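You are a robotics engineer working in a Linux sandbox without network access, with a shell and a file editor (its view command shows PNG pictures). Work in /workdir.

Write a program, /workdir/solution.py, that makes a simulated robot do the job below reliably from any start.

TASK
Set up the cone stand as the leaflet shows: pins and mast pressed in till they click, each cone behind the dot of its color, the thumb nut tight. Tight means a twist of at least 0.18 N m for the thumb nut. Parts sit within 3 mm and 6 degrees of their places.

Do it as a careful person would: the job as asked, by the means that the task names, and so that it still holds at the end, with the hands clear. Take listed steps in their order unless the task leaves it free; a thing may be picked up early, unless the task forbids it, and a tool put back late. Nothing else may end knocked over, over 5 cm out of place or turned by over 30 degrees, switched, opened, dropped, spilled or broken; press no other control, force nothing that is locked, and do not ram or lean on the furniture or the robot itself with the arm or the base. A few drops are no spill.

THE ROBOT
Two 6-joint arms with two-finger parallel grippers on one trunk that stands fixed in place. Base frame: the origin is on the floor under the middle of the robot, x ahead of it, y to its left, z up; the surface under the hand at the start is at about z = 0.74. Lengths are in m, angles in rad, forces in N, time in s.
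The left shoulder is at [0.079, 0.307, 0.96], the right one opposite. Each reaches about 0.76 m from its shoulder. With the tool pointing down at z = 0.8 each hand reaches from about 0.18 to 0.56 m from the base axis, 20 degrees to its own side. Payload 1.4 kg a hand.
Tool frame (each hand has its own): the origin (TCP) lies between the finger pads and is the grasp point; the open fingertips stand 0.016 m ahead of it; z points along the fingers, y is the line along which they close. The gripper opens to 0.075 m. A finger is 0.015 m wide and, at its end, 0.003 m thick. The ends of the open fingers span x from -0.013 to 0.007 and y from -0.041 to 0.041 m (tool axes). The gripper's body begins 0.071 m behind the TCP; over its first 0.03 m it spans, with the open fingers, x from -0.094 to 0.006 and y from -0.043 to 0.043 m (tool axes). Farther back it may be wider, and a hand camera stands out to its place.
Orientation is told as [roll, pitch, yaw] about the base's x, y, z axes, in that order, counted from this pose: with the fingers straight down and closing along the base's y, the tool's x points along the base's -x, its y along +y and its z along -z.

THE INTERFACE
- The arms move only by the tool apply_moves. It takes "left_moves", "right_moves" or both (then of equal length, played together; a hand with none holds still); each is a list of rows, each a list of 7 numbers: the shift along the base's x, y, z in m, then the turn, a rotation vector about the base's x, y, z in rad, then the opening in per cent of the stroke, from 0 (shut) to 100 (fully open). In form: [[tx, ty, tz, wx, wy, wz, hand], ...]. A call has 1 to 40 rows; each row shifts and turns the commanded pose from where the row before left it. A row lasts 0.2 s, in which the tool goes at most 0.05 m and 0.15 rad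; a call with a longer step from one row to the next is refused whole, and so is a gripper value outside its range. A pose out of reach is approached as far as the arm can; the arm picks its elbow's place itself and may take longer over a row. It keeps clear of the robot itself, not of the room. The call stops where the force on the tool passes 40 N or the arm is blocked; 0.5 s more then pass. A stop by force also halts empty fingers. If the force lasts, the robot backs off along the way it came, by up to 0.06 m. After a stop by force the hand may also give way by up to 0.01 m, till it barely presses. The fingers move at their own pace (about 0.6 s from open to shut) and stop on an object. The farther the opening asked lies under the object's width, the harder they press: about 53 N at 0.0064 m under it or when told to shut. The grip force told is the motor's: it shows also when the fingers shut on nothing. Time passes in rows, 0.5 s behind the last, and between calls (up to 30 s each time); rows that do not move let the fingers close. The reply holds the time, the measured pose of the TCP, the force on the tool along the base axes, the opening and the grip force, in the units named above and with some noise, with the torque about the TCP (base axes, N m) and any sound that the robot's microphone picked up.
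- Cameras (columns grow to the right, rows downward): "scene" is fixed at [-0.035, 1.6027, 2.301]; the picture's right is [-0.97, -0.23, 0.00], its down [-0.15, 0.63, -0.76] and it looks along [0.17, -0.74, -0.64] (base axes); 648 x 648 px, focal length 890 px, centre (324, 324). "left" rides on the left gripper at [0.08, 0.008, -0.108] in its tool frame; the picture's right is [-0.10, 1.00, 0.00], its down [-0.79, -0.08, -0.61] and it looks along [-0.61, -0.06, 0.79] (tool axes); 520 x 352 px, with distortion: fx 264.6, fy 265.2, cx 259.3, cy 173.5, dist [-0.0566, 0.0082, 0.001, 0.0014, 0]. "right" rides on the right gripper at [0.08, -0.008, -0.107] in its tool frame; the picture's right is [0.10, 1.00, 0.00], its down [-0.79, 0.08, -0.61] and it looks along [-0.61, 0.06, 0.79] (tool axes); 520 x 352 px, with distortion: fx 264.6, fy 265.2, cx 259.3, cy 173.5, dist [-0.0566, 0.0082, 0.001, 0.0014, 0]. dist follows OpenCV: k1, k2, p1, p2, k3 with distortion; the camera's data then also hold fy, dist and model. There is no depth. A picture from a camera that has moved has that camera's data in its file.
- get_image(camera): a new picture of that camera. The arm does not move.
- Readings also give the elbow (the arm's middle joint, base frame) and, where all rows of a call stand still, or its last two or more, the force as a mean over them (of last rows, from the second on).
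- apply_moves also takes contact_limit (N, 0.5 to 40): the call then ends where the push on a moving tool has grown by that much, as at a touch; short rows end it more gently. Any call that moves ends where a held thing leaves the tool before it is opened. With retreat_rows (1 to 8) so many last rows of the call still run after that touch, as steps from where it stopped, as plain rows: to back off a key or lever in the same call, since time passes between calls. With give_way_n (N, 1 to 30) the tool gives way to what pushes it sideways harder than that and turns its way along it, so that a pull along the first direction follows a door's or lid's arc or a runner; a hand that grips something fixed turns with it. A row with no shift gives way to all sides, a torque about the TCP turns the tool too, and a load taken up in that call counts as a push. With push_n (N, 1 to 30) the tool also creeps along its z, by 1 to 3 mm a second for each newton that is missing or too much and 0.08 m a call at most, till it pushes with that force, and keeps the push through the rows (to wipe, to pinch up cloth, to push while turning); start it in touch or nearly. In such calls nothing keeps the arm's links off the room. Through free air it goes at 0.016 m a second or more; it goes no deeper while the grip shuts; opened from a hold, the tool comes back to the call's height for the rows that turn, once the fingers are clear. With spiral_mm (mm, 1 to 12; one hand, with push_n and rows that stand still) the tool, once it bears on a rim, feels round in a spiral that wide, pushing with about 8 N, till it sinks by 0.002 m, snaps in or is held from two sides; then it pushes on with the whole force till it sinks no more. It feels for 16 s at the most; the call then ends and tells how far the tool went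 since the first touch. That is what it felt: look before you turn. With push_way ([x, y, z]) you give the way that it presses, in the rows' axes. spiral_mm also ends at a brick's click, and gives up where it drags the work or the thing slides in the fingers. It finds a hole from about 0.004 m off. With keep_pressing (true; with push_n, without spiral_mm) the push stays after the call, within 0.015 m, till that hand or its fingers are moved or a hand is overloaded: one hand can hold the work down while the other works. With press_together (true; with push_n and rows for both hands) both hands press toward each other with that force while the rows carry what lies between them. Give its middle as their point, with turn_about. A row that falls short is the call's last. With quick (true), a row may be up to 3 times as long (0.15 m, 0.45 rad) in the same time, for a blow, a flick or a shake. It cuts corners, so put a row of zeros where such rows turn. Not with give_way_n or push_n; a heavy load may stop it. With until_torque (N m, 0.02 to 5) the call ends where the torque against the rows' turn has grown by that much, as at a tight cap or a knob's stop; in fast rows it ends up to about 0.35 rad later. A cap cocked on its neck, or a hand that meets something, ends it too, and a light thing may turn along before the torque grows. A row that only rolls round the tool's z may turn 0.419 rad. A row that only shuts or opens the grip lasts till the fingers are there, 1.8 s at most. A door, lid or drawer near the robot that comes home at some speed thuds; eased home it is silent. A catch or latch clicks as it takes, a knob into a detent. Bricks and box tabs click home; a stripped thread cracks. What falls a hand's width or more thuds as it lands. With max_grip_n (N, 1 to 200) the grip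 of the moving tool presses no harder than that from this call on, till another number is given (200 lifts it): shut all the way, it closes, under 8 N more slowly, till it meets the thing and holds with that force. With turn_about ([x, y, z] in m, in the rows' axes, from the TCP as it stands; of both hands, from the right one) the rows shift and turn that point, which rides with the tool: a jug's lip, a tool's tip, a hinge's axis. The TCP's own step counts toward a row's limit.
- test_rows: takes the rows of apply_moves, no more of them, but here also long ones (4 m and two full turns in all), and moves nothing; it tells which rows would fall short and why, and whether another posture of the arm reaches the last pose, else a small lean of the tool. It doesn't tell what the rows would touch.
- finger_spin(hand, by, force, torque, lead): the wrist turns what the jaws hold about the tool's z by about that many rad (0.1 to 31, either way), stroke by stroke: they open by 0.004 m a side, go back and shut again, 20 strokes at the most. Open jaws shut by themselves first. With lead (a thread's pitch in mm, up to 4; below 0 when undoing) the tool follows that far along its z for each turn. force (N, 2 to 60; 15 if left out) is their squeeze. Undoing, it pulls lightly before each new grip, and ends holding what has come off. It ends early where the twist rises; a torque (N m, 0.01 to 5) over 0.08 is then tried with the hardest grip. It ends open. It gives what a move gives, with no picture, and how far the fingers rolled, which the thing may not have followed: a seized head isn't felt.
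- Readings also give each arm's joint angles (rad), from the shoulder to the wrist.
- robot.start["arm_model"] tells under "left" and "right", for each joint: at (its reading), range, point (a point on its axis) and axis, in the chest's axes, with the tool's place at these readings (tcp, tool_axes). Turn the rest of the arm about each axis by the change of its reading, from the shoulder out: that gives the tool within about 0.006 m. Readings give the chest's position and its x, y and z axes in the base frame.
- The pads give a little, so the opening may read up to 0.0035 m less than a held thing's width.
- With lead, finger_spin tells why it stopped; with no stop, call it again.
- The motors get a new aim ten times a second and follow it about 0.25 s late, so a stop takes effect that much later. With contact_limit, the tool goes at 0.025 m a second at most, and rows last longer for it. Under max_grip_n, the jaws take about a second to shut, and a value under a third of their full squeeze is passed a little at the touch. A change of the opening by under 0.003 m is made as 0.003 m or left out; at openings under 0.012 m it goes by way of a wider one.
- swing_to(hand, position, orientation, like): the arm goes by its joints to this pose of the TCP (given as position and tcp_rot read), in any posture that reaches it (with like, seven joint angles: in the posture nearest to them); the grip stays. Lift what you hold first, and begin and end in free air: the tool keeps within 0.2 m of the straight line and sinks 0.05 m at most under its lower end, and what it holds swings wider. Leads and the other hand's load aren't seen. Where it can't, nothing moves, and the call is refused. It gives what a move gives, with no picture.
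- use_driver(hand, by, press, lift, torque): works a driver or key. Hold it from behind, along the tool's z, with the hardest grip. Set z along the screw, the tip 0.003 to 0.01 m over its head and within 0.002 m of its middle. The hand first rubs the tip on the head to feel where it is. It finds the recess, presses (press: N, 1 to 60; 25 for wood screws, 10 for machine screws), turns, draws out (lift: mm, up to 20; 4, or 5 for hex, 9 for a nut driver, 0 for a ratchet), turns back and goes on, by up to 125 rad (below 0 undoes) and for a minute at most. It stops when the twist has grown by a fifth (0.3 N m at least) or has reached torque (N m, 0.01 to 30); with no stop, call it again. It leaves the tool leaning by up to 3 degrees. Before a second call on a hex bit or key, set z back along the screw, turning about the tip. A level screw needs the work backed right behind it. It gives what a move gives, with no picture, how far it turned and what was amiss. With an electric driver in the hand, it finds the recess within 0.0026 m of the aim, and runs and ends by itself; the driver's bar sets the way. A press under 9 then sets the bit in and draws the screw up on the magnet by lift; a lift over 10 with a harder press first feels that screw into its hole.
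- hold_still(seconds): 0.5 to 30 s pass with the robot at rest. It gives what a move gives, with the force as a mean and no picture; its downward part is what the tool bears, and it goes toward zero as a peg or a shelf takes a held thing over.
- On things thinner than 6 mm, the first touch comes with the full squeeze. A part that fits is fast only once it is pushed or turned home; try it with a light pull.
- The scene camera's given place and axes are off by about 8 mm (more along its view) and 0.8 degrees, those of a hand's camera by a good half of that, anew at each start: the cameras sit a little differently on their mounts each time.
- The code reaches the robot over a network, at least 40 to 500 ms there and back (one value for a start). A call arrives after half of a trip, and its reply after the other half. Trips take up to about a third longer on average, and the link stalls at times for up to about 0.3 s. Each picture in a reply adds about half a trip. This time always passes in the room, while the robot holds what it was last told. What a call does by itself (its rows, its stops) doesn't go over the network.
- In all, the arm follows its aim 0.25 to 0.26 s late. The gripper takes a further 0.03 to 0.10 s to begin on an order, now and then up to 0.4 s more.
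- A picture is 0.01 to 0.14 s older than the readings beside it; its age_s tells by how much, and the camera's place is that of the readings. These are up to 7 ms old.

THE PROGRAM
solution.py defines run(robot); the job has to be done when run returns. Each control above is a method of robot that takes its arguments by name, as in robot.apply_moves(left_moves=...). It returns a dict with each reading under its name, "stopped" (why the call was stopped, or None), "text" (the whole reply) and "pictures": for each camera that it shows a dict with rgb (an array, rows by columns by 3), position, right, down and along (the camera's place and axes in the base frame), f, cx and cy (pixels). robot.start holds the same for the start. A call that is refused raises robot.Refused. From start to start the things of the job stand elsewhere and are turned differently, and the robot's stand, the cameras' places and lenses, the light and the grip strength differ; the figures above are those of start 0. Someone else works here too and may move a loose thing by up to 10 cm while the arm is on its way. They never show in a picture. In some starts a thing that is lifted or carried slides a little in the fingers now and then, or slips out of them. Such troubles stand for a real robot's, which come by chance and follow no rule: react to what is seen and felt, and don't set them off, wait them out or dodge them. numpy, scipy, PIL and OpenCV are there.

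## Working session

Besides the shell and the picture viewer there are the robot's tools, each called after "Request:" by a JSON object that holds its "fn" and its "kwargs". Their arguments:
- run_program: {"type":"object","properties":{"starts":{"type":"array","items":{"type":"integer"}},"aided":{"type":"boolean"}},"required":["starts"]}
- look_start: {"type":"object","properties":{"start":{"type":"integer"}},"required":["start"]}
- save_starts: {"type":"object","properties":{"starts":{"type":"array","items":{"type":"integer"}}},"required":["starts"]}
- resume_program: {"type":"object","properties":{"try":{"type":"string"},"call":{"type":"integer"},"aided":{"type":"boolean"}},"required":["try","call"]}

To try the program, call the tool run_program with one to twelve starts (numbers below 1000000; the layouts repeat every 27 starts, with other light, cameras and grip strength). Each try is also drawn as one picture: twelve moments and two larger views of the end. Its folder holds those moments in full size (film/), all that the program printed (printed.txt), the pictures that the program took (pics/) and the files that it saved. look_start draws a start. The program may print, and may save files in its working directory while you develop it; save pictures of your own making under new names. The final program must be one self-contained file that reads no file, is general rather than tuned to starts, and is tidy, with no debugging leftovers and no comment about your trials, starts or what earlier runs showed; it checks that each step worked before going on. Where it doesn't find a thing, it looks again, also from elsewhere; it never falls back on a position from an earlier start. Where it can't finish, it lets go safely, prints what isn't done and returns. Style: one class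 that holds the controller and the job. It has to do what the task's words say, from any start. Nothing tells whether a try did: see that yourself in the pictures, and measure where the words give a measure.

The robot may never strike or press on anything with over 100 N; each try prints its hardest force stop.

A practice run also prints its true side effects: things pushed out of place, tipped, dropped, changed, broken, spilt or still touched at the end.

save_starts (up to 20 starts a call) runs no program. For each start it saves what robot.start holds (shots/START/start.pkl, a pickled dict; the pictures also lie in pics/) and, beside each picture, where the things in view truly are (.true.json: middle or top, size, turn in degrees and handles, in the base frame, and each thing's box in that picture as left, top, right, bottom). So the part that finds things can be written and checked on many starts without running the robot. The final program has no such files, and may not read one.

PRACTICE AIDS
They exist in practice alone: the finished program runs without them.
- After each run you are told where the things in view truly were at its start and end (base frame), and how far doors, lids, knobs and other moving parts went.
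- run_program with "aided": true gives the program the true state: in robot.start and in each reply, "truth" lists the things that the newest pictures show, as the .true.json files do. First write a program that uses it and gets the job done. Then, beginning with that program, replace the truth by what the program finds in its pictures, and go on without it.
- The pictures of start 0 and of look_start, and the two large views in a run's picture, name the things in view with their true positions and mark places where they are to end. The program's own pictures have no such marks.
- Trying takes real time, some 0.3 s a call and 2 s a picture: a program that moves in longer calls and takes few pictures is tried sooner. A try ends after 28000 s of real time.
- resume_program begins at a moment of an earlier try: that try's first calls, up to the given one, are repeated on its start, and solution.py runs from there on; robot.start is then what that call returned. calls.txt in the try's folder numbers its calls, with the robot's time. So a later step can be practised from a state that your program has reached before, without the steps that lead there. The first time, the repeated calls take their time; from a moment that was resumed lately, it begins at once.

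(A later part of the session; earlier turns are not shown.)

```bash
cd /workdir; cat src/g_job.py
```

```text
    # ---- taking a part

    def grasp(self, plan):
        """Closes the fingers on a part, which they follow by sight on their way in; returns its grip."""
        part, hand, spec = plan.part, plan.hand, GRIPS[plan.part.kind]
        self.park(self.other(hand))
        self.open_to(hand, spec.wide)
        self.travel(hand, self.grasp_pose(part, plan.way) @ shift(z=-0.09))
        for back in (0.04, 0.0):
            self.sight(plan, 0.012)
            self.slide(hand, self.grasp_pose(part, plan.way) @ shift(z=-back))
        self.sight(plan, 0.005)
        for _ in range(2):
            goal = self.grasp_pose(part, plan.way)
            if norm(place_of(goal) - place_of(self.tool(hand))) > 2 * MM:
                self.follow(hand, [self.joints_for(hand, goal)] * 2)
        grip = inverse(self.tool(hand)) @ part.frame
        self.shut(hand, spec.force)
        if not 0.7 * spec.width < hand.opening < spec.width + 0.007:
            raise RuntimeError(f'the fingers did not close on the {part.kind}')
        return between_pads(part, grip)

    def take(self, plan):
        part, hand = plan.part, plan.hand
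        part.grip = part.hold = self.grasp(plan)
        part.hand, hand.load, part.parent, part.doubt = hand, part, None, None
        self.slide(hand, shift(z=GRIPS[part.kind].lift) @ self.tool(hand), 0.007)
        self.measure(part)

    def sight(self, plan, reach):
        """Makes sure by a picture that the part is where it was, and that the grasp has room."""
        part, shot = plan.part, self.look(plan.hand)
        base = self.see_base(shot) if part.parent is self.base else None
        self.check_surroundings(shot)
        if base is not None:
            part.frame = base @ part.seat
        elif not self.relocate(part, shot, reach) and not (part.parent is self.base and reach < 0.01):
            self.forget(part)
            raise RuntimeError(f'the {part.kind} is not where it was')
        if self.taking(plan.hand, part, plan.way, *self.surroundings(part), least=0.01) == 0:
            raise RuntimeError(f'there is no room to take the {part.kind} that way')

    # ---- setting a part down

    def deliver(self, part, place):
        """Carries a held part to its place, fits it there and lets go."""
        hand, eases = part.hand, self.settings(part.hand, part, part.grip, place)
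        low, high = self.widest_stroke(eases) if part is self.nut and place.parent else (0, 0)
        angle = (high if high > low else max(eases, key=eases.get)) * DEG

        def goal(height=0.0, peck=(0, 0, 0)):
            return shift(*peck[:2], height) @ place_frame(place) @ spin(angle + peck[2]) @ inverse(part.grip)

        self.park(self.other(hand))
        self.travel(hand, next(goal(place.entry + rise) for rise in (0.035, 0.022, HOVER)
                               if rise == HOVER or joint_room(self.joints(hand, goal(place.entry + rise))) > 0.04))
        lookouts = self.lookouts(part, place, goal())
        self.measure(part, place, lookouts)
        for attempt, peck in enumerate(PECKS):
            if attempt % 3 == 0 or self.height(part, place) > place.entry - 4 * MM or self.astray(part, place):
                self.line_up(part, place, lambda: goal(place.entry + 3 * MM, peck), lookouts)
            self.work_down(part, place, goal(0.0, peck))
            if place.parent is None:
                break
            self.measure(part, place, lookouts)
            if self.height(part, place) < place.deep and not self.astray(part, place):
                break
        else:
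            raise RuntimeError(f'the {part.kind} does not go in')
        if place.parent is self.base and part.kind in ('pin', 'mast'):
            self.press_home(part, place, goal())
        elif high > low:
            self.park(self.other(hand))
            self.screw_down(part, place, low * DEG, high * DEG)
        self.release(part, place)
        self.confirm(part, hand, lookouts)

    def height(self, part, place):
        """How far a held part is above its seat."""
        return (self.tool(part.hand) @ part.grip)[2, 3] - place_frame(place)[2, 3]

    def astray(self, part, place):
        """Whether a held part is too far to the side to be in its place."""
        return norm((self.tool(part.hand) @ part.grip)[:2, 3] - place_frame(place)[:2, 3]) > 2 * MM + 2 * place.slack

    def line_up(self, part, place, wanted, lookouts):
        """Brings a held part exactly to where it is wanted, just above where it will touch."""
        hand = part.hand

        def off():
            miss = gap(wanted() @ part.grip, self.tool(hand) @ part.grip)
            return max(norm(miss[:2]) / place.slack, abs(miss[2]) / (3 * MM), norm(miss[3:]) / (1.5 * DEG))

        for attempt in range(4):
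            if norm(gap(wanted(), self.tool(hand))[:2]) > 0.03:
                self.travel(hand, shift(z=HOVER) @ wanted())
            for again in range(4):
                self.stroke(hand, wanted())
                self.note('    stroke', gap(wanted() @ part.grip, self.tool(hand) @ part.grip) * ((1000,) * 3 + (57,) * 3), 'sag', hand.sag * 1000, 'lag', hand.lag * 1000)
                if off() < 1 + again / 4:
                    break
            self.measure(part, place, lookouts)
            if off() < 1.8 + attempt / 3:
                return

    def work_down(self, part, place, goal):
        """Lowers a part as far as it goes, with a light shaking push where it sticks."""
        stalls = 0
        while True:
            before = self.height(part, place)
            aim = max(before - (0.008 if before > place.entry - 0.005 else 0.025), place.free - 3 * MM)
            self.press(part, shift(z=aim) @ goal, [1.5 * stalls] * (6 if stalls else 3), 0.8 * stalls)
            now = self.height(part, place)
            stalls = 0 if now < (before + aim) / 2 - MM else stalls + 1
            if now < place.free + 0.5 * MM or stalls > (1 if now > place.entry - 3 * MM else 3) or (
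                    stalls and self.astray(part, place)):
                return

    def press(self, part, goal, forces, wiggle=0.0):
        """Pushes a held part down, with one force a row."""
        self.bear(part.hand, goal, place_of(part.grip), [-UP * force for force in forces], wiggle)

    def press_home(self, part, place, goal):
        """Presses harder and harder till the part clicks."""
        self.clicked, last = False, 3
        for force in (9, 15, 20, 25, 30, 35, 40, 45, 50):
            self.press(part, shift(z=self.height(part, place) - MM) @ goal, np.linspace(last, force, 4)[1:])
            last = force
            if self.clicked:
                break
        self.press(part, shift(z=-MM) @ goal, np.linspace(last, 0, 3 + last // 8))
        if not self.clicked:
            raise RuntimeError(f'the {part.kind} did not click')

    def screw_down(self, nut, place, low, high):
        """Turns the nut clockwise, stroke by stroke, till it is tight."""
        hand, height, turned, free = nut.hand, place.free, 0.0, []

        def swing(start, end, push=0.0):
            """Turns the hand about the stud; returns the twist that it reads at the end."""
            angles = np.linspace(start, end, int(abs(end - start) / 0.12) + 2)
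            tools = [place_frame(place) @ shift(z=height) @ spin(angle) @ inverse(nut.grip) for angle in angles]
            path = [self.joints_for(hand, tool) for tool in tools[1:] + tools[-1:] * 2]
            self.follow(hand, path, [lead_for(hand.side, q, place_of(place_frame(place)), -UP * push) for q in path])
            lag = turn_of(self.tool(hand) @ inverse(tools[-1]))[2]
            self.note(f'    swing {start/DEG:.0f}->{end/DEG:.0f} h {height*1000:.1f} Tz {hand.torque[2]:.2f} lag {lag:.3f} open {hand.opening*1000:.1f}', (place_of(self.tool(hand)) - place_of(tools[-1])) * 1000)
            return (hand.torque[2] + lag * JOINT_STIFFNESS[5]) / 2

        def regrip(start, end, force):
            self.open_to(hand, GRIPS['nut'].width + 0.012)
            swing(start, end)
            self.shut(hand, force)
            self.check_hold(hand)

        while True:
            twist = swing(high, low, 3.0 if turned < 2 * math.pi else 0.0)
            turned += high - low
            height = max(0.0, place.free - PITCH * turned / (2 * math.pi))
            if height < 2.5 * MM and twist > np.median(free) + 0.1:
                break
            if turned > 2 * math.pi * (place.free / PITCH + 4):
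                raise RuntimeError('the nut does not get tight')
            free += [twist] * (height > 1.5 * MM)
            regrip(low, high, GRIPS['nut'].force)
        height, at, start = 0.0, low, min(high, low + 45 * DEG)
        for force in (28, 28, 34, 40, 48, 60):
            regrip(at, start, force)
            for at, before in zip(np.linspace(start, low, 4)[1:], np.linspace(start, low, 4)):
                if swing(before, at) - np.median(free) > TIGHT:
                    return
        raise RuntimeError('the nut does not get tight enough')

    def release(self, part, place):
        """Lets go of a part and backs off."""
        hand = part.hand
        self.open_to(hand, hand.opening + 0.014)
        part.hand = hand.load = None
        part.parent, part.seat, part.done = place.parent, place.seat, place.parent not in (None, self.rack)
        self.put(part, place_frame(place))
        self.slide(hand, self.tool(hand) @ shift(z=-0.05))

    def confirm(self, part, hand, lookouts):
        """Checks by sight that a part has stayed where it was put."""
        shots = [self.look(hand)]
        if not part.done:
            if not self.relocate(part, shots[0], 0.008):
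                self.forget(part)
            return
        if part is not self.nut:
            shots.append(self.look(self.other(hand)))
        self.anchor(shots, part.parent)
        fit = self.fit_resting(part, shots, 0.004)
        self.note('confirm', part.kind, [int(s.anchored) for s in shots], fit and round(fit.share, 2), fit and gap(part.frame, fit.frame) * ((1000,) * 3 + (57,) * 3))

    # ---- bringing the base within reach

    def base_goal(self):
        """Where the base can be pulled to, between the trays and on the table; None if it may stay."""
        start = self.base.frame
        rim = frame_lines(0 * UP, *BASE_HALF, (16, 8))[:, :3]
        trays = cv2.dilate(np.uint8(self.tray), np.ones((7, 7), np.uint8))
        for pull in np.arange(start[0, 3] - NEAR_ENOUGH + 0.035, 0.034, -0.005):
            for side in (0.0, 0.007, -0.007, 0.014, -0.014, 0.021, -0.021):
                goal = shift(-pull, side) @ start
                swept = np.vstack([carry(shift(-pull * share, side * share) @ start, rim) for share in (0.4, 0.7, 1)])
                front = carry(goal, line((-0.06, -0.13, 0), (-0.06, 0.13, 0), 20)[:, :3])
                if not on_map(trays, swept).any() and on_map(self.bare, front).mean() > 0.8:
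                    return goal
        return None

    def bring_base_near(self):
        """Pulls the base toward the robot if the arms could not reach over its mast."""
        while self.pulls < 4 and (goal := self.base_goal()) is not None:
            swept = [block(frame, *BASE_HALF, 0.0, TABLE, TABLE + 0.1)
                     for frame in (goal, shift(*(place_of(goal) + place_of(self.base.frame)) / 2) @ spin(heading(goal)))]
            loose = [part for part in self.parts if part.kind in ('holder', 'cone', 'bar', 'nut') and not part.done
                     and clearance(balls_at(part.frame, BALLS[part.kind]), swept) < 0.008]
            if loose:
                plan = self.spare_plan(loose[0], [], swept)
                self.take(plan)
                self.deliver(plan.part, plan.place)
            else:
                self.pull_base(goal)

    def pull_base(self, goal):
        handles = [self.socket] * (not self.mast.done) + [part for part in self.parts if part.done and part.kind != 'bar']
        move, plans = goal @ inverse(self.base.frame), []
        for handle in handles:
            for (name, _), (ease, way) in self.takings(handle).items():
                hand = self.hands[name == 'right']
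                if ease > 0 and joint_room(self.joints(hand, move @ self.grasp_pose(handle, way))) > 0.05:
                    plans.append(Record(part=handle, hand=hand, way=way, ease=ease - 3 * abs(handle.seat[1, 3])))
        if not plans:
            raise RuntimeError('the base cannot be pulled nearer')
        plan = max(plans, key=lambda plan: plan.ease)
        hand, before = plan.hand, self.base.frame
        self.grasp(plan)
        self.pulls += 1
        if norm(gap(before, self.base.frame)[:2]) < 0.01:
            start = self.tool(hand)
            try:
                self.drag(hand, move @ start)
            finally:
                self.state[30:32] += (place_of(self.tool(hand)) - place_of(start))[:2]
                self.put(self.base, shift(*self.state[30:32], TABLE) @ spin(self.state[32]))
        self.open_to(hand, GRIPS[plan.part.kind].wide)
        self.slide(hand, self.tool(hand) @ shift(z=-0.06))
        self.seek_base(hand)

    def drag(self, hand, goal):
        """Takes the tool to a pose level with it, pulling as hard as what it holds needs."""
        force, way = 6.0, unit((place_of(goal) - place_of(self.tool(hand))) * (1, 1, 0))
        while force < 36:
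            rest = (place_of(goal) - place_of(self.tool(hand))) @ way
            if rest < 0.006:
                break
            step = min(rest, 0.024)
            self.bear(hand, pose((step - rest) * way) @ goal, 0 * UP, [force * way] * 4)
            moved = rest - (place_of(goal) - place_of(self.tool(hand))) @ way
            self.note(f'    drag {force:.0f} rest {rest*1000:.1f} moved {moved*1000:.1f}', gap(goal, self.tool(hand)) * ((1000,) * 3 + (57,) * 3), hand.force)
            force += max(0.5, 4 * (1 - moved / step))
        rest = (place_of(goal) - place_of(self.tool(hand))) @ way
        self.bear(hand, pose(-(rest + force * GIVE) * way) @ goal, 0 * UP, np.outer(np.linspace(force, 0, 5), way))

    # ---- the job

    def places(self, kind):
        """The places for a kind that are still empty."""
        places = {
            'pin': [new_place(self.base, pose(hole - UP * 0.012), 12, 4, 8, 1, 0.6) for hole in HOLES],
            'holder': [new_place(self.base, pose(hole), 70, 0, 3, 1, 1.0) for hole in HOLES],
            'cone': [new_place(self.base, pose(hole + UP * 0.0035), 66, 0, 3, 1, 1.5, colour)
                     for hole, colour in zip(HOLES, self.colours)],
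            'mast': [new_place(self.base, pose(SOCKET - UP * 0.024), 24, 5, 15, 2, 0.6)],
            'bar': [new_place(self.mast, shift(z=0.162), 28, 0, 2.8, 2, 0.6)],
            'nut': [new_place(self.bar, shift(z=0.016), 12, 6.5, 9.2, 1, 0.6)]}[kind]
        return [place for place in places if not any(
            part.kind == kind and part.done and norm(place_of(part.frame) - place_of(place_frame(place))) < 0.02
            for part in self.parts)]

    def fit_next(self, kind):
        """Fits one more part of a kind, or moves one to where it can be taken better."""
        places = self.places(kind)
        held = next((hand.load for hand in self.hands if hand.load), None)
        if held is None:
            self.bring_base_near()
            plan = self.next_plan([part for part in self.parts if part.kind == kind and not part.done], places)
            if plan.ease < 0.2:
                plan = self.spare_plan(plan.part, [place for place in places if place.colour == plan.part.colour])
            self.take(plan)
            held, places = plan.part, [plan.place]
        options = [(max(self.settings(held.hand, held, held.grip, place).values()), place) for place in places
                   if held.kind == kind and (place.parent is None or place.colour == held.colour)]
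        ease, place = max(options, key=lambda option: option[0], default=(0, None))
        self.deliver(held, place if ease > 0 else self.spare_place(held))

    def check_hold(self, hand):
        """Raises if the hand's load has left the fingers."""
        part = hand.load
        if part is not None and hand.order == 0 and hand.opening < 0.6 * GRIPS[part.kind].width:
            part.frame = self.tool(hand) @ part.grip
            part.hand = hand.load = None
            self.forget(part)
            raise RuntimeError(f'the {part.kind} has left the fingers')

    def recover(self):
        """Frees both hands from whatever they touch, and looks for the base and for lost parts."""
        for hand in sorted(self.hands, key=lambda hand: hand.load is not None):
            self.stay(hand, 2)
            self.check_hold(hand)
            tool, room_at = self.tool(hand), self.gauge(hand)
            if hand.load is not None:
                ways = [shift(z=rise) @ tool for rise in (0.08, 0.05, 0.03)]
            else:
                self.open_to(hand, max(hand.opening + 0.012, 0.02))
                ways = [tool @ shift(z=-back) for back in (0.06, 0.03)]
            ways = [way for way in ways if joint_room(q := self.joints(hand, way)) > 0.02 and room_at(q) > room_at(hand.q)]
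            if ways and room_at(hand.q) < 0.02:
                self.slide(hand, ways[0], 0.007)
            if hand.load is None:
                self.park(hand)
        self.seek_base(min(self.hands, key=lambda hand: hand.load is not None))
        self.find_lost()

    def persist(self, step, *arguments):
        """Does a step; if it fails, recovers and does it again."""
        for attempt in range(ATTEMPTS):
            try:
                if attempt:
                    self.recover()
                return step(*arguments)
            except (RuntimeError, self.robot.Refused) as trouble:
                print(f'Trouble: {trouble}.')
        raise RuntimeError('a step keeps failing')

    def let_go(self):
        """Sets down what is held and takes both hands clear."""
        for hand in self.hands:
            if hand.load is not None:
                self.deliver(hand.load, self.spare_place(hand.load))
        for hand in self.hands:
            self.park(hand)

    def run(self):
        try:
            self.survey()
            for kind in ORDER:
                for _ in range(12):
                    if self.places(kind):
                        self.persist(self.fit_next, kind)
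                if self.places(kind):
                    raise RuntimeError(f'a {kind} cannot be fitted')
        except RuntimeError as trouble:
            print(f'Giving up: {trouble}.')
        try:
            self.persist(self.let_go)
        except RuntimeError:
            print('The hands could not be cleared.')
        missing = [part.kind for part in self.parts if part.kind in ORDER and not part.done]
        print('Not fitted: ' + ', '.join(missing) if missing else 'The cone stand is set up.')


def run(robot):
    ConeStand(robot).run()
```

```bash
cd /workdir; cat src/c_parts.py; cat dev.py
```

```text
# ------------------------------------------------------------------------------------ parts
# A part's frame lies in the middle of its underside, with z up; the bar runs along its y.

# The stacked convex pieces of each kind: half x, half y, lower and upper radius, low, high (mm).
SHAPES = {'pin': [(0, 0, 4, 4, 0, 12), (0, 0, 6, 6, 12, 79), (0, 0, 6, 4, 79, 82)],
          'mast': [(6, 6, 0, 0, 0, 169), (0, 0, 2.8, 2.8, 169, 190)],
          'holder': [(0, 0, 26.5, 26.5, 0, 3.7), (0, 0, 21.2, 17.6, 3.7, 30)],
          'cone': [(0, 0, 27.3, 20.4, 9, 75), (0, 0, 14.3, 14.3, 75, 86)],
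          'bar': [(11, 122, 0, 0, 0, 16)],
          'nut': [(0, 0, 12.9, 12.9, 0, 15)],
          'rack': [(15, 115, 0, 0, 0, 16)],
          'block': [(20, 20, 0, 0, 0, 30)],
          'base': [(66, 146, 0, 0, 0, 21)],
          'socket': [(15, 15, 0, 0, 0, 24)]}
# Circles on a kind's top: y, radius (mm) and shade.
RINGS = {'pin': [(0, 4, -1)], 'holder': [(0, 6.7, 1)], 'cone': [(0, 11.9, 1)], 'nut': [(0, 3.4, 1)],
         'bar': [(y, 5, -1) for y in (-108, -36, 36, 108)] + [(0, 3.3, 1)]}
SHADES = {'holder': 1, 'nut': 1}
SUNK = {('pin', 'rack'): 11.9, ('pin', 'base'): 11.9, ('mast', 'rack'): 30, ('mast', 'base'): 24}
RACK_SEATS = {'pin': [shift(0, y, 0.004) for y in (0.09, 0.03, -0.03, -0.09)], 'mast': [shift(0.08, 0.03)]}


def piece_corners(half_x, half_y, lower, upper, low, high):
    count = 32 if lower else 4
    angles = (np.arange(count) + 0.5) * 2 * math.pi / count
    out = np.c_[np.cos(angles), np.sin(angles)]
    return np.vstack([np.c_[np.sign(out) * (half_x, half_y) + radius * out, np.full(count, z)]
                      for radius, z in ((lower, low), (upper, high))]) * MM


def creases(piece, eye, spacing):
    """The edges between a box's top and its sides, where both faces show well from an eye."""
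    middle, half = piece.mean(0), np.ptp(piece, axis=0) / 2
    corner, beyond = middle + np.sign(eye - middle) * half, abs(eye - middle) - half
    rows = []
    for along, across in ((0, 1), (1, 0)):
        if min(beyond[2] * half[across], beyond[across] * half[2]) > 0.75 * spacing * norm(corner - eye):
            end = corner - 2 * (corner - middle) * np.eye(3)[along]
            rows.append(line(corner, end, int(norm(np.cross(end - corner, unit(corner + end - 2 * eye))) / spacing)))
    return rows


def silhouette(kind):
    """The outline of a kind as seen from an eye: its rings, and its pieces' rims and creases."""
    pieces = [piece_corners(*piece) for piece in SHAPES[kind]]
    top = SHAPES[kind][-1][-1] * MM

    def outline(eye):
        ahead = unit(UP * top / 2 - eye)
        across = unit(np.cross(ahead, (0.123, 0.456, 0.789)))
        spacing = norm(UP * top / 2 - eye) / 130

        def flat(points):
            return (points - eye) @ np.c_[np.cross(ahead, across), across] / np.maximum(
                (points - eye) @ ahead, 1e-3)[:, None]

        rims = [piece[cv2.convexHull(np.float32(100 * flat(piece)), returnPoints=False)[:, 0]]
                for piece in pieces]
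        rings = [(np.array([0, y * MM, top]), radius * MM, shade) for y, radius, shade in RINGS.get(kind, ())
                 if eye[2] - top > 0.15 * norm(eye)]
        rows = [arc(centre, radius, int(5 * radius / spacing) + 1, shade) for centre, radius, shade in rings]
        rows += [row for piece in pieces if len(piece) == 8 for row in creases(piece, eye, spacing)]
        for rim in rims:
            edges = np.roll(rim, -1, 0) - rim
            lengths = norm(np.cross(edges, unit(rim - eye)))
            ends = np.cumsum(lengths)
            at = np.arange(spacing / 2, ends[-1], spacing)
            index = np.searchsorted(ends, at)
            points = rim[index] + edges[index] * (1 - (ends[index] - at) / lengths[index])[:, None]
            free = np.minimum(ends[index] - at, at - ends[index] + lengths[index]) > (
                0.5 * spacing * (len(rim) < 9))
            for centre, radius, _ in rings:
                free &= norm(points - centre) > 1.05 * radius
            for other in rims:
                if other is not rim:
                    walls = unit(np.cross(other - eye, np.roll(other, -1, 0) - eye))
                    free &= ((points - eye) @ walls.T).max(1) > 0.4 * spacing
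            rows.append(np.c_[points, unit(edges[index]), np.full(len(at), SHADES.get(kind, 0))][free])
        return np.vstack(rows)

    return outline


def filling(kind):
    """Balls (x, y, z, radius) that fill a kind."""
    balls = []
    for half_x, half_y, radius, _, low, high in SHAPES[kind]:
        size = min(half_x + radius, (high - low) / 2, 12)
        inner = piece_corners(max(half_x - size, 0), 0, max(radius - size, 1e-3), 0, 0, 0)[:32:4] / MM
        balls += [(x, y + along, z, size) for x, y, _ in np.unique(inner.round(1) + 0.0, axis=0)
                  for along in np.linspace(-1, 1, 1 + half_y // 10) * max(half_y - size, 0)
                  for z in np.linspace(low + size, high - size, max(1, int((high - low) / size / 1.5)))]
    return np.array(balls) * MM


OUTLINES = {kind: silhouette(kind) for kind in SHAPES}
HULLS = {kind: np.vstack([piece_corners(*piece) for piece in SHAPES[kind]]) for kind in SHAPES}
BALLS = {kind: filling(kind) for kind in SHAPES}


class Part:
    """A thing of the job.  It lies loose, sits in a parent or is held by a hand."""

    def __init__(self, kind, colour=None, parent=None, seat=None):
        self.kind, self.colour, self.done = kind, colour, False
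        self.frame, self.last = None, (0.4, 0.0, TABLE)    # no frame: it is lost
        self.parent, self.seat = parent, seat              # seat: its pose in the parent's frame
        self.hand, self.grip = None, None                  # grip: its pose in the tool's frame
        self.hold, self.doubt = None, None                 # the grip without the arm's error, its covariance


def outline_of(part, sunk=None):
    """A part's outline without what is sunk in its parent."""
    sunk = SUNK.get((part.kind, part.parent and part.parent.kind), -1) * MM if sunk is None else sunk
    return lambda eye: (lambda rows: rows[rows[:, 2] >= sunk])(OUTLINES[part.kind](eye))


def balls_at(frame, balls):
    return np.c_[carry(frame, balls[:, :3]), balls[:, 3]]


def blocks_of(part):
    if tilt_of(part.frame) > 40 * DEG:
        return [block(shift(x, y), 0, 0, radius, z - radius, z + radius)
                for x, y, z, radius in balls_at(part.frame, BALLS[part.kind])]
    blocks = []
    for half_x, half_y, radius, _, low, high in np.array(SHAPES[part.kind]) * MM:
        middle = part.frame @ shift(z=(low + high) / 2)
        rise = (high - low) / 2 + abs(middle[2, :2]) @ (half_x + radius, half_y + radius)
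        blocks.append(block(middle, half_x, half_y, radius, middle[2, 3] - rise, middle[2, 3] + rise))
    return blocks


# ---------------------------------------------------------------------------------- finding

# Against the base's cream: log of red and of blue over green, tolerance, least and most green.
TINTS = {'dark': (-0.04, 0.12, 0.2, 0.0, 0.42), 'wood': (0.27, -0.12, 0.18, 0.1, 0.62),
         'teal': (-0.75, 0.1, 0.35, 0.2, 1.2), 'yellow': (0.24, -1.15, 0.55, 0.2, 1.0),
         'green': (-0.67, -0.44, 0.33, 0.15, 0.9), 'red': (1.15, 0.1, 0.6, 0.05, 0.6),
         'blue': (-0.58, 0.6, 0.33, 0.1, 0.7)}
# For each kind: its tint, and the height, half x, half y and radius of its middle section (mm).
SECTIONS = {'holder': ('dark', 14, 0, 0, 20), 'nut': ('dark', 11, 0, 0, 11), 'cone': (None, 35, 0, 0, 22),
            'bar': ('teal', 15, 9, 120, 0), 'rack': ('wood', 16, 13, 113, 0)}
TRAY_HALF, CELL = 0.13, 0.004
CELLS = np.stack(np.meshgrid(np.arange(0.1, 0.86, CELL), np.arange(-0.76, 0.76, CELL), indexing='ij'), -1)


def tint_mask(shot, tint):
    red, blue, tolerance, least, most = TINTS[tint]
    r, g, b = np.moveaxis((shot.smooth + 1) / shot.hand.cream, 2, 0)
    near = np.hypot(np.log(r / g) - red, np.log(b / g) - blue) < tolerance
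    return np.float32(near & (g > least) & (g < most))


def best_patches(layer, half_x, half_y, radius, yaws, count):
    """Poses on the table, best first, where a map of the cells shows a rounded rectangle."""
    size = int((math.hypot(half_x, half_y) + radius) / CELL) + 6
    x, y = np.mgrid[-size:size + 1, -size:size + 1] * CELL
    scores = []
    for yaw in yaws:
        out = np.hypot(np.maximum(abs(x * math.cos(yaw) + y * math.sin(yaw)) - half_x, 0),
                       np.maximum(abs(y * math.cos(yaw) - x * math.sin(yaw)) - half_y, 0)) - radius
        inside, around = out <= 0, (out > 2 * CELL) & (out < 5 * CELL)
        scores.append(cv2.filter2D(np.float32(layer), -1, inside / inside.sum() - 0.6 * around / around.sum()))
    best, frames = np.max(scores, 0), []
    while len(frames) < count and best.max() > 0.25:
        i, j = np.unravel_index(best.argmax(), best.shape)
        frames.append(shift(*CELLS[i, j], TABLE + 4 * MM) @ spin(yaws[np.argmax([s[i, j] for s in scores])]))
        best[norm(CELLS - CELLS[i, j]) < 1.5 * (half_x + radius)] = 0
    return frames


def likely_places(views, kind, tint, count):
    """Upright poses, best first, where the views agree on a patch of the tint of the kind's size."""
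    height, half_x, half_y, radius = np.array(SECTIONS[kind][1:]) * MM
    points = np.dstack([CELLS, np.full(CELLS.shape[:2], TABLE + height)])
    votes, sights = 0, 0
    for shot, hidden in views:
        pixels = project(shot, points)
        weight = in_view(shot, pixels, hidden) / norm(points - place_of(shot.camera)) ** 2
        votes, sights = votes + weight * sample(tint_mask(shot, tint), pixels), sights + weight
    return best_patches(votes / (sights + 0.3), half_x, half_y, radius, np.arange(-90, 90, 4 if half_y else 180) * DEG, count)


def sight_of(shot, hidden, outline, frame):
    """How well an outline at a pose shows in a shot: its visible points times their share."""
    if carry(inverse(shot.camera), place_of(frame))[2] < 0.02:
        return 0.0
    seen = in_view(shot, trace(shot, frame, outline)[1], hidden)
    return seen.sum() * seen.mean()


def match(view, outline, frame, offsets, doubt):
    """Fits an outline in a view, starting at the best of the shifted poses."""
    start = best_shift([view], [frame], outline, offsets)
    return fit_outline(view, outline, start, doubt, (5, 4, 3, 2, 2))


def fuse(fits):
    """One pose from fits in several shots, whose cameras are each a little off."""
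    fits = sorted(fits, key=lambda fit: -fit.share)
    best, information, pull = fits[0], 0, 0
    for fit in fits:
        if fit.share > 0.7 * best.share and norm(gap(best.frame, fit.frame)[:3]) < 0.02:
            lever = transport(inverse(fit.frame) @ fit.shot.camera)
            weight = np.linalg.inv(4 * fit.doubt + lever @ spread(*[0.002] * 3, *[0.01] * 3) @ lever.T)
            information, pull = information + weight, pull + weight @ gap(best.frame, fit.frame)
    return Record(frame=best.frame @ nudge(np.linalg.solve(information, pull)),
                  share=np.mean([fit.share for fit in fits[:2]]))


def ground_colours(views):
    """The ground's brightness and warmth in each cell, as logarithms."""
    points = np.dstack([CELLS, np.full(CELLS.shape[:2], TRAY)])
    layers = []
    for shot, hidden in views:
        pixels = project(shot, points)
        red, green, blue = np.moveaxis(np.log((sample(shot.smooth, pixels) + 1) / shot.hand.cream), 2, 0)
        layers.append(np.ma.array([green, red - blue], mask=[~in_view(shot, pixels, hidden)] * 2))
    middle = np.ma.median(np.ma.stack(layers), 0)
    nearest = tuple(distance_transform_edt(np.ma.getmaskarray(middle[0]), return_indices=True)[1])
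    return np.dstack([cv2.medianBlur(np.float32(layer.data[nearest]), 5) for layer in middle])


def ground_map(colours, base):
    """The trays' poses and, for each cell, whether it is bare table and whether it is in a tray."""
    around = carry(base, frame_lines(0 * UP, 0.095, 0.16, (20, 10))[:, :3])
    light, warmth = np.moveaxis(colours - np.median(on_map(colours, around), 0), 2, 0)
    trays = best_patches(warmth < -0.18, TRAY_HALF, TRAY_HALF, 0, np.arange(-30, 31) * DEG, 2)
    points = np.dstack([CELLS, np.zeros(CELLS.shape[:2])])
    out = np.min([np.ones(light.shape)] + [abs(carry(inverse(tray), points)[..., :2]).max(-1) - TRAY_HALF
                                           for tray in trays], 0)
    alike, steps = np.exp(-(light / 0.4) ** 2 - (warmth / 0.1) ** 2), []
    for slope in np.linspace(-0.2, 0.2, 41):
        depth = CELLS[..., 0] + slope * CELLS[..., 1]
        for edge in np.arange(0.13, base[0, 3] - 0.04, CELL):
            band = (abs(depth - edge) < 4 * CELL) & (abs(CELLS[..., 1]) < 0.5) & (out > 0.01)
            steps.append(((alike[band] - 0.4) @ np.sign(depth[band] - edge), slope, edge))
    _, slope, edge = max(steps)
    bare = (abs(warmth) < 0.075) & (CELLS[..., 0] + slope * CELLS[..., 1] > edge) & (out > 0.008)
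    return trays, bare, out < 0


def rim_blocks(tray):
    return [block(tray @ spin(k * math.pi / 2) @ shift(TRAY_HALF + 2 * MM), 2 * MM, TRAY_HALF, 0, TABLE, RIM)
            for k in range(4)]


def on_map(layer, points):
    index = np.clip(np.round((points[:, :2] - CELLS[0, 0]) / CELL), 0, np.array(layer.shape[:2]) - 1).astype(int)
    return layer[index[:, 0], index[:, 1]]


def clutter_blocks(known, behind):
    """Blocks along the rims of whatever hides the ground behind a line, such as the leaflet."""
    unknown = cv2.morphologyEx(np.uint8(~known), cv2.MORPH_OPEN, np.ones((9, 9), np.uint8))
    inner = cv2.erode(unknown, np.ones((7, 7), np.uint8))
    rim = (inner > cv2.erode(inner, np.ones((13, 13), np.uint8))) & (CELLS[..., 0] > behind)
    return [block(shift(x, y), 0, 0, 0.02, TABLE, TABLE + 0.17) for x, y in CELLS[::6, ::6][rim[::6, ::6]]
            if math.hypot(x - 0.06, abs(y) - 0.3) < 0.8]


# ----------------------------------------------------------------------------------- grasps

def grip_spec(height, ahead, width, wide, lift, force, leans, azimuths=range(0, 360, 15), turns=None):
    """How a kind is held.

    The pads' middle lies at a height on it and ahead of the TCP; the fingers open wide, close to
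    its width and lift it (all in mm).  The first of the leans is the best.  The hand may face along
    the azimuths in its frame, and it fits its place at the turns (all in degrees).
    """
    return Record(height=height * MM, ahead=ahead * MM, width=width * MM, wide=wide * MM, lift=lift * MM,
                  force=force, leans=leans, azimuths=azimuths, turns=turns or azimuths)


GRIPS = {'pin': grip_spec(62, 0, 11.5, 38, 24, 60, (25, 18, 32, 38, 44, 50)),
         'holder': grip_spec(23.5, 0, 40, 62, 25, 30, (12, 3, 20, 28, 35, 41, 46)),
         'cone': grip_spec(66, 0, 45, 66, 25, 20, (15, 5, 23, 30, 36, 42, 48)),
         'mast': grip_spec(140, 0, 11.5, 38, 40, 60, (18, 10, 25, 31, 37, 43, 49), range(0, 360, 90)),
         'bar': grip_spec(12, 9, 22, 46, 30, 40, (15, 5, 23, 30, 35, 40, 44), (90, 270), (0, 180)),
         'nut': grip_spec(11.5, 9, 25, 44, 30, 20, (20, 12, 26, 32, 38, 44)),
         'socket': grip_spec(17, 4, 30, 56, 0, 50, (20, 10, 28, 35, 41, 47), (0,))}
HOVER = 0.012
# Where a part is tried, one after the other, against where it should fit: x, y (mm) and yaw (degrees).
PECKS = np.array([(0, 0, 0), (0, 0, 0), (0, 0, 0), (0.9, 0, 1.5), (-0.9, 0, -1.5), (0, 0.9, 3), (0, -0.9, -3),
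                  (1.2, 1.2, 0), (-1.2, -1.2, 2), (1.2, -1.2, -2), (-1.2, 1.2, 0)]) * (MM, MM, DEG)


def between_pads(part, grip):
    """A part's pose in the tool's frame after the closing pads have squared and centred it."""
    height = shift(z=GRIPS[part.kind].height)
    point, up = carry(grip, place_of(height)) * (1, 0, 1), unit(grip[:3, 2] * (1, 0, 1))
    across = unit(np.cross(up, grip[:3, 0]))
    if SHAPES[part.kind][0][0]:
        across = max((0, 1, 0), (0, -1, 0), np.cross(up, (0, 1, 0)), np.cross(up, (0, -1, 0)), key=across.dot)
    return pose(point, np.c_[np.cross(across, up), across, up]) @ inverse(height)


def new_place(parent, seat, entry=0, free=0, deep=0, lookouts=0, slack=3, colour=None):
    """Where a part goes: a seat in its parent's frame, or in the robot's for no parent.

    Counted from its seat up, the part first meets its counterpart at entry, stops sliding freely at
    free, and is safely in below deep.  The other hand watches from so many lookouts while it is
    lined up to within the slack (all in mm).
    """
    return Record(parent=parent, seat=seat, entry=entry * MM, free=free * MM, deep=deep * MM, lookouts=lookouts,
                  slack=slack * MM, colour=colour)


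def place_frame(place):
    return place.seat if place.parent is None else place.parent.frame @ place.seat

import pickle, time, traceback, os, sys
np.set_printoptions(precision=1, suppress=True, linewidth=250)
RESUME = {}; STOP = None; LIMIT = 1900; MAX_TROUBLES = 5
class Logged:
    def __init__(s, robot): s.r = robot; s.start = robot.start; s.Refused = robot.Refused; s.n = 0; s.first = 0; s.truth = robot.start.get('truth'); s.t = 0; s.calls = []; s.out = open('log.txt', 'w', buffering=1)
    def say(s, *a): print(f'[{s.n} t{s.t:.0f}]', *a, file=s.out)
    def __getattr__(s, name):
        def call(**k):
            s.n += 1
            if s.t > LIMIT: raise Stop
            r = getattr(s.r, name)(**k)
            if r.get('truth'): s.truth = r['truth']
            s.t = r.get('time_s', s.t)
            extra = [l for l in r['text'].split('\n') if l and not l.startswith(('time_s', 'left_', 'right_', 'chest', 'stops so far')) and 'joints allow' not in l]
            if extra and name != 'get_image': s.say('   >>', ' | '.join(extra)[:300])
            s.calls.append((s.n, name, {a: b for a, b in r.items() if a.startswith(('left_', 'right_', 'time'))}))
            return r
        return call
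def show(f): return 'None' if f is None else f'{place_of(f)*1000} yaw {heading(f)/DEG:.1f} tilt {tilt_of(f)/DEG:.1f}'
KINDS = {'spool pin': 'pin', 'square mast': 'mast', 'cone holder': 'holder', 'thread guide bar': 'bar', 'thumb nut': 'nut'}
class Stop(Exception): pass
class Dev(ConeStand):
    def __init__(s, robot):
        s.shots = []; s.tag = ''; s.resumed = False; s.troubles = []; s.count = 0; s.bt = None
        if len(robot.start.get('pictures', ())) == 3: super().__init__(Logged(robot))
        else:
            s.robot = Logged(robot); t = round(robot.start['time_s'], 1)
            path = min(RESUME, key=lambda p: abs(s.load(p)['time'] - t)); s.__dict__.update(s.load(path)); s.robot.n = s.robot.first = s.calls; s.resumed = True
    def load(s, path):
        class U(pickle.Unpickler):
            def find_class(u, m, n): return Part if n == 'Part' else super().find_class(m, n)
        return U(open(path, 'rb')).load()
    def note(s, *a): s.robot.say(*a)
    def state_copy(s): return [dict(kind=p.kind, colour=p.colour, frame=p.frame, seat=p.seat, parent=p.parent and s.parts.index(p.parent), hand=p.hand and p.hand.name, grip=p.grip, hold=p.hold, doubt=p.doubt, done=p.done) for p in s.parts]
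    def look(s, hand):
        shot = super().look(hand); o = s.other(hand)
        s.shots.append(dict(n=s.robot.n, file=s.robot.n + 1 - s.robot.first, tag=sys._getframe(1).f_code.co_name + ' ' + s.tag, hand=hand.name, q=hand.q, opening=hand.opening, state=s.state.copy(), mount=hand.mount, mounts=[h.mount for h in s.hands], camera=shot.camera,
            tool=s.tool(hand), other=s.tool(o), oq=o.q, oo=o.opening, f=shot.focal, c=shot.centre, lens=shot.lens, truth=s.robot.truth, parts=s.state_copy(), cream=hand.cream))
        b = [t for t in s.robot.truth or () if 'stand base' in t['name']]
        if b: s.bt = shift(*b[0]['centre'][:2], TABLE) @ spin((b[0]['yaw'] + 90) * DEG)
        return shot
    def error(s, part):
        if not s.robot.truth or s.bt is None or part.frame is None: return ''
        mid = carry(s.bt @ inverse(s.base.frame) @ part.frame, UP * SHAPES[part.kind][-1][-1] * MM / 2)
        c = [t for t in s.robot.truth if ('cone' if t['name'].endswith('thread cone') else KINDS.get(t['name'])) == part.kind]
        if not c: return ''
        t = min(c, key=lambda t: norm(mid - t['centre']))
        return f"ERR {(mid - t['centre']) * 1000} tilt {tilt_of(part.frame)/DEG:.1f}/{t['tilt']}"
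    def survey(s):
        if s.resumed: return
        s.tag = 'survey'; super().survey(); s.note('base', show(s.base.frame), s.colours)
        for p in s.parts: s.note(' ', p.kind, p.colour or '', show(p.frame))
    def persist(s, step, *a):
        s.count += 1; s.checkpoint(f'{s.count:02d}_' + '_'.join(map(str, a)))
        if STOP and STOP(s, a): raise Stop
        def logged(*a):
            try: return step(*a)
            except Exception as e:
                s.note('TROUBLE', repr(e), [f'{f.name}:{f.lineno}' for f in traceback.extract_tb(e.__traceback__)][1:]); s.troubles.append(e)
                if len(s.troubles) >= MAX_TROUBLES: raise Stop
                raise
        return super().persist(logged, *a)
    def recover(s):
        s.note('recover'); s.tag = 'recover'
        try: super().recover()
        except Exception as e:
            s.note('TROUBLE', repr(e), [f'{f.name}:{f.lineno}' for f in traceback.extract_tb(e.__traceback__)][1:]); raise
    def grasp(s, plan):
        s.tag = plan.part.kind; w = plan.way
        s.note('GRASP', plan.part.kind, plan.part.colour or '', plan.hand.name, f'az {w.azimuth/DEG:.0f} lean {w.lean/DEG:.0f} follow {w.follow} roll {w.roll/DEG:.0f} ease {plan.ease:.2f}', show(plan.part.frame))
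        g = super().grasp(plan); s.note(f'  shut {plan.hand.opening*1000:.1f}'); return g
    def fit_resting(s, part, shots, reach):
        fit = super().fit_resting(part, shots, reach)
        if s.tag != 'survey' and sys._getframe(1).f_code.co_name != 'confirm':
            s.note('  fit', sys._getframe(2).f_code.co_name, part.kind, fit and f'{fit.share:.2f} d {(place_of(fit.frame) - place_of(part.frame)) * 1000} z {fit.frame[2,3]*1000:.1f} tilt {tilt_of(fit.frame)/DEG:.1f}')
        return fit
    def deliver(s, part, place):
        s.note('DELIVER', part.kind, place.parent and place.parent.kind, show(place_frame(place))); s.place = place; super().deliver(part, place)
    def measure(s, part, place=None, lookouts=()):
        super().measure(part, place, lookouts)
        if place: s.note('    at', gap(place_frame(s.place), part.frame)[:3] * 1000, s.error(part))
    def press(s, part, goal, forces, wiggle=0.0):
        hand = part.hand
        try: super().press(part, goal, forces, wiggle)
        finally:
            f = s.tool(hand) @ part.grip; g = gap(goal @ part.grip, f)
            s.note(f'  press {forces[-1]:.0f} w{wiggle:.1f} aim {((goal @ part.grip)[2,3] - place_frame(s.place)[2,3])*1000:.1f} at', (place_of(f) - place_of(place_frame(s.place))) * 1000, 'rot', g[3:] / DEG, 'F', hand.force)
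    def lookouts(s, part, place, seated):
        o = super().lookouts(part, place, seated); w = s.other(part.hand)
        s.note('  lookouts', [(place_of(t @ w.mount) - carry(place_frame(place), UP * place.entry)) * 1000 for t in o]); return o
    def confirm(s, part, hand, lookouts):
        super().confirm(part, hand, lookouts); s.note('  placed', s.error(part))
    def pull_base(s, goal):
        s.note('PULL', show(s.base.frame), '->', show(goal)); super().pull_base(goal); s.note('  base', show(s.base.frame))
    def checkpoint(s, name):
        s.calls = s.robot.n; s.time = s.robot.t
        d = {k: v for k, v in s.__dict__.items() if k not in ('robot', 'shots', 'resumed')}
        open(f'cp_{name}.pkl', 'wb').write(dumps(d)); s.note('checkpoint', name, 'call', s.robot.n, f'cpu {time.process_time():.0f}')
    def save(s):
        pickle.dump(dict(shots=s.shots, calls=s.robot.calls), open('log.pkl', 'wb'))
import types
sys.modules['partmod'] = types.ModuleType('partmod'); sys.modules['partmod'].Part = Part; Part.__module__ = 'partmod'
dumps = pickle.dumps
def run(robot):
    s = Dev(robot)
    try: s.run()
    except Stop: pass
    except Exception as e: print('CRASH', repr(e)); s.note('CRASH', traceback.format_exc())
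    finally: s.save()
```

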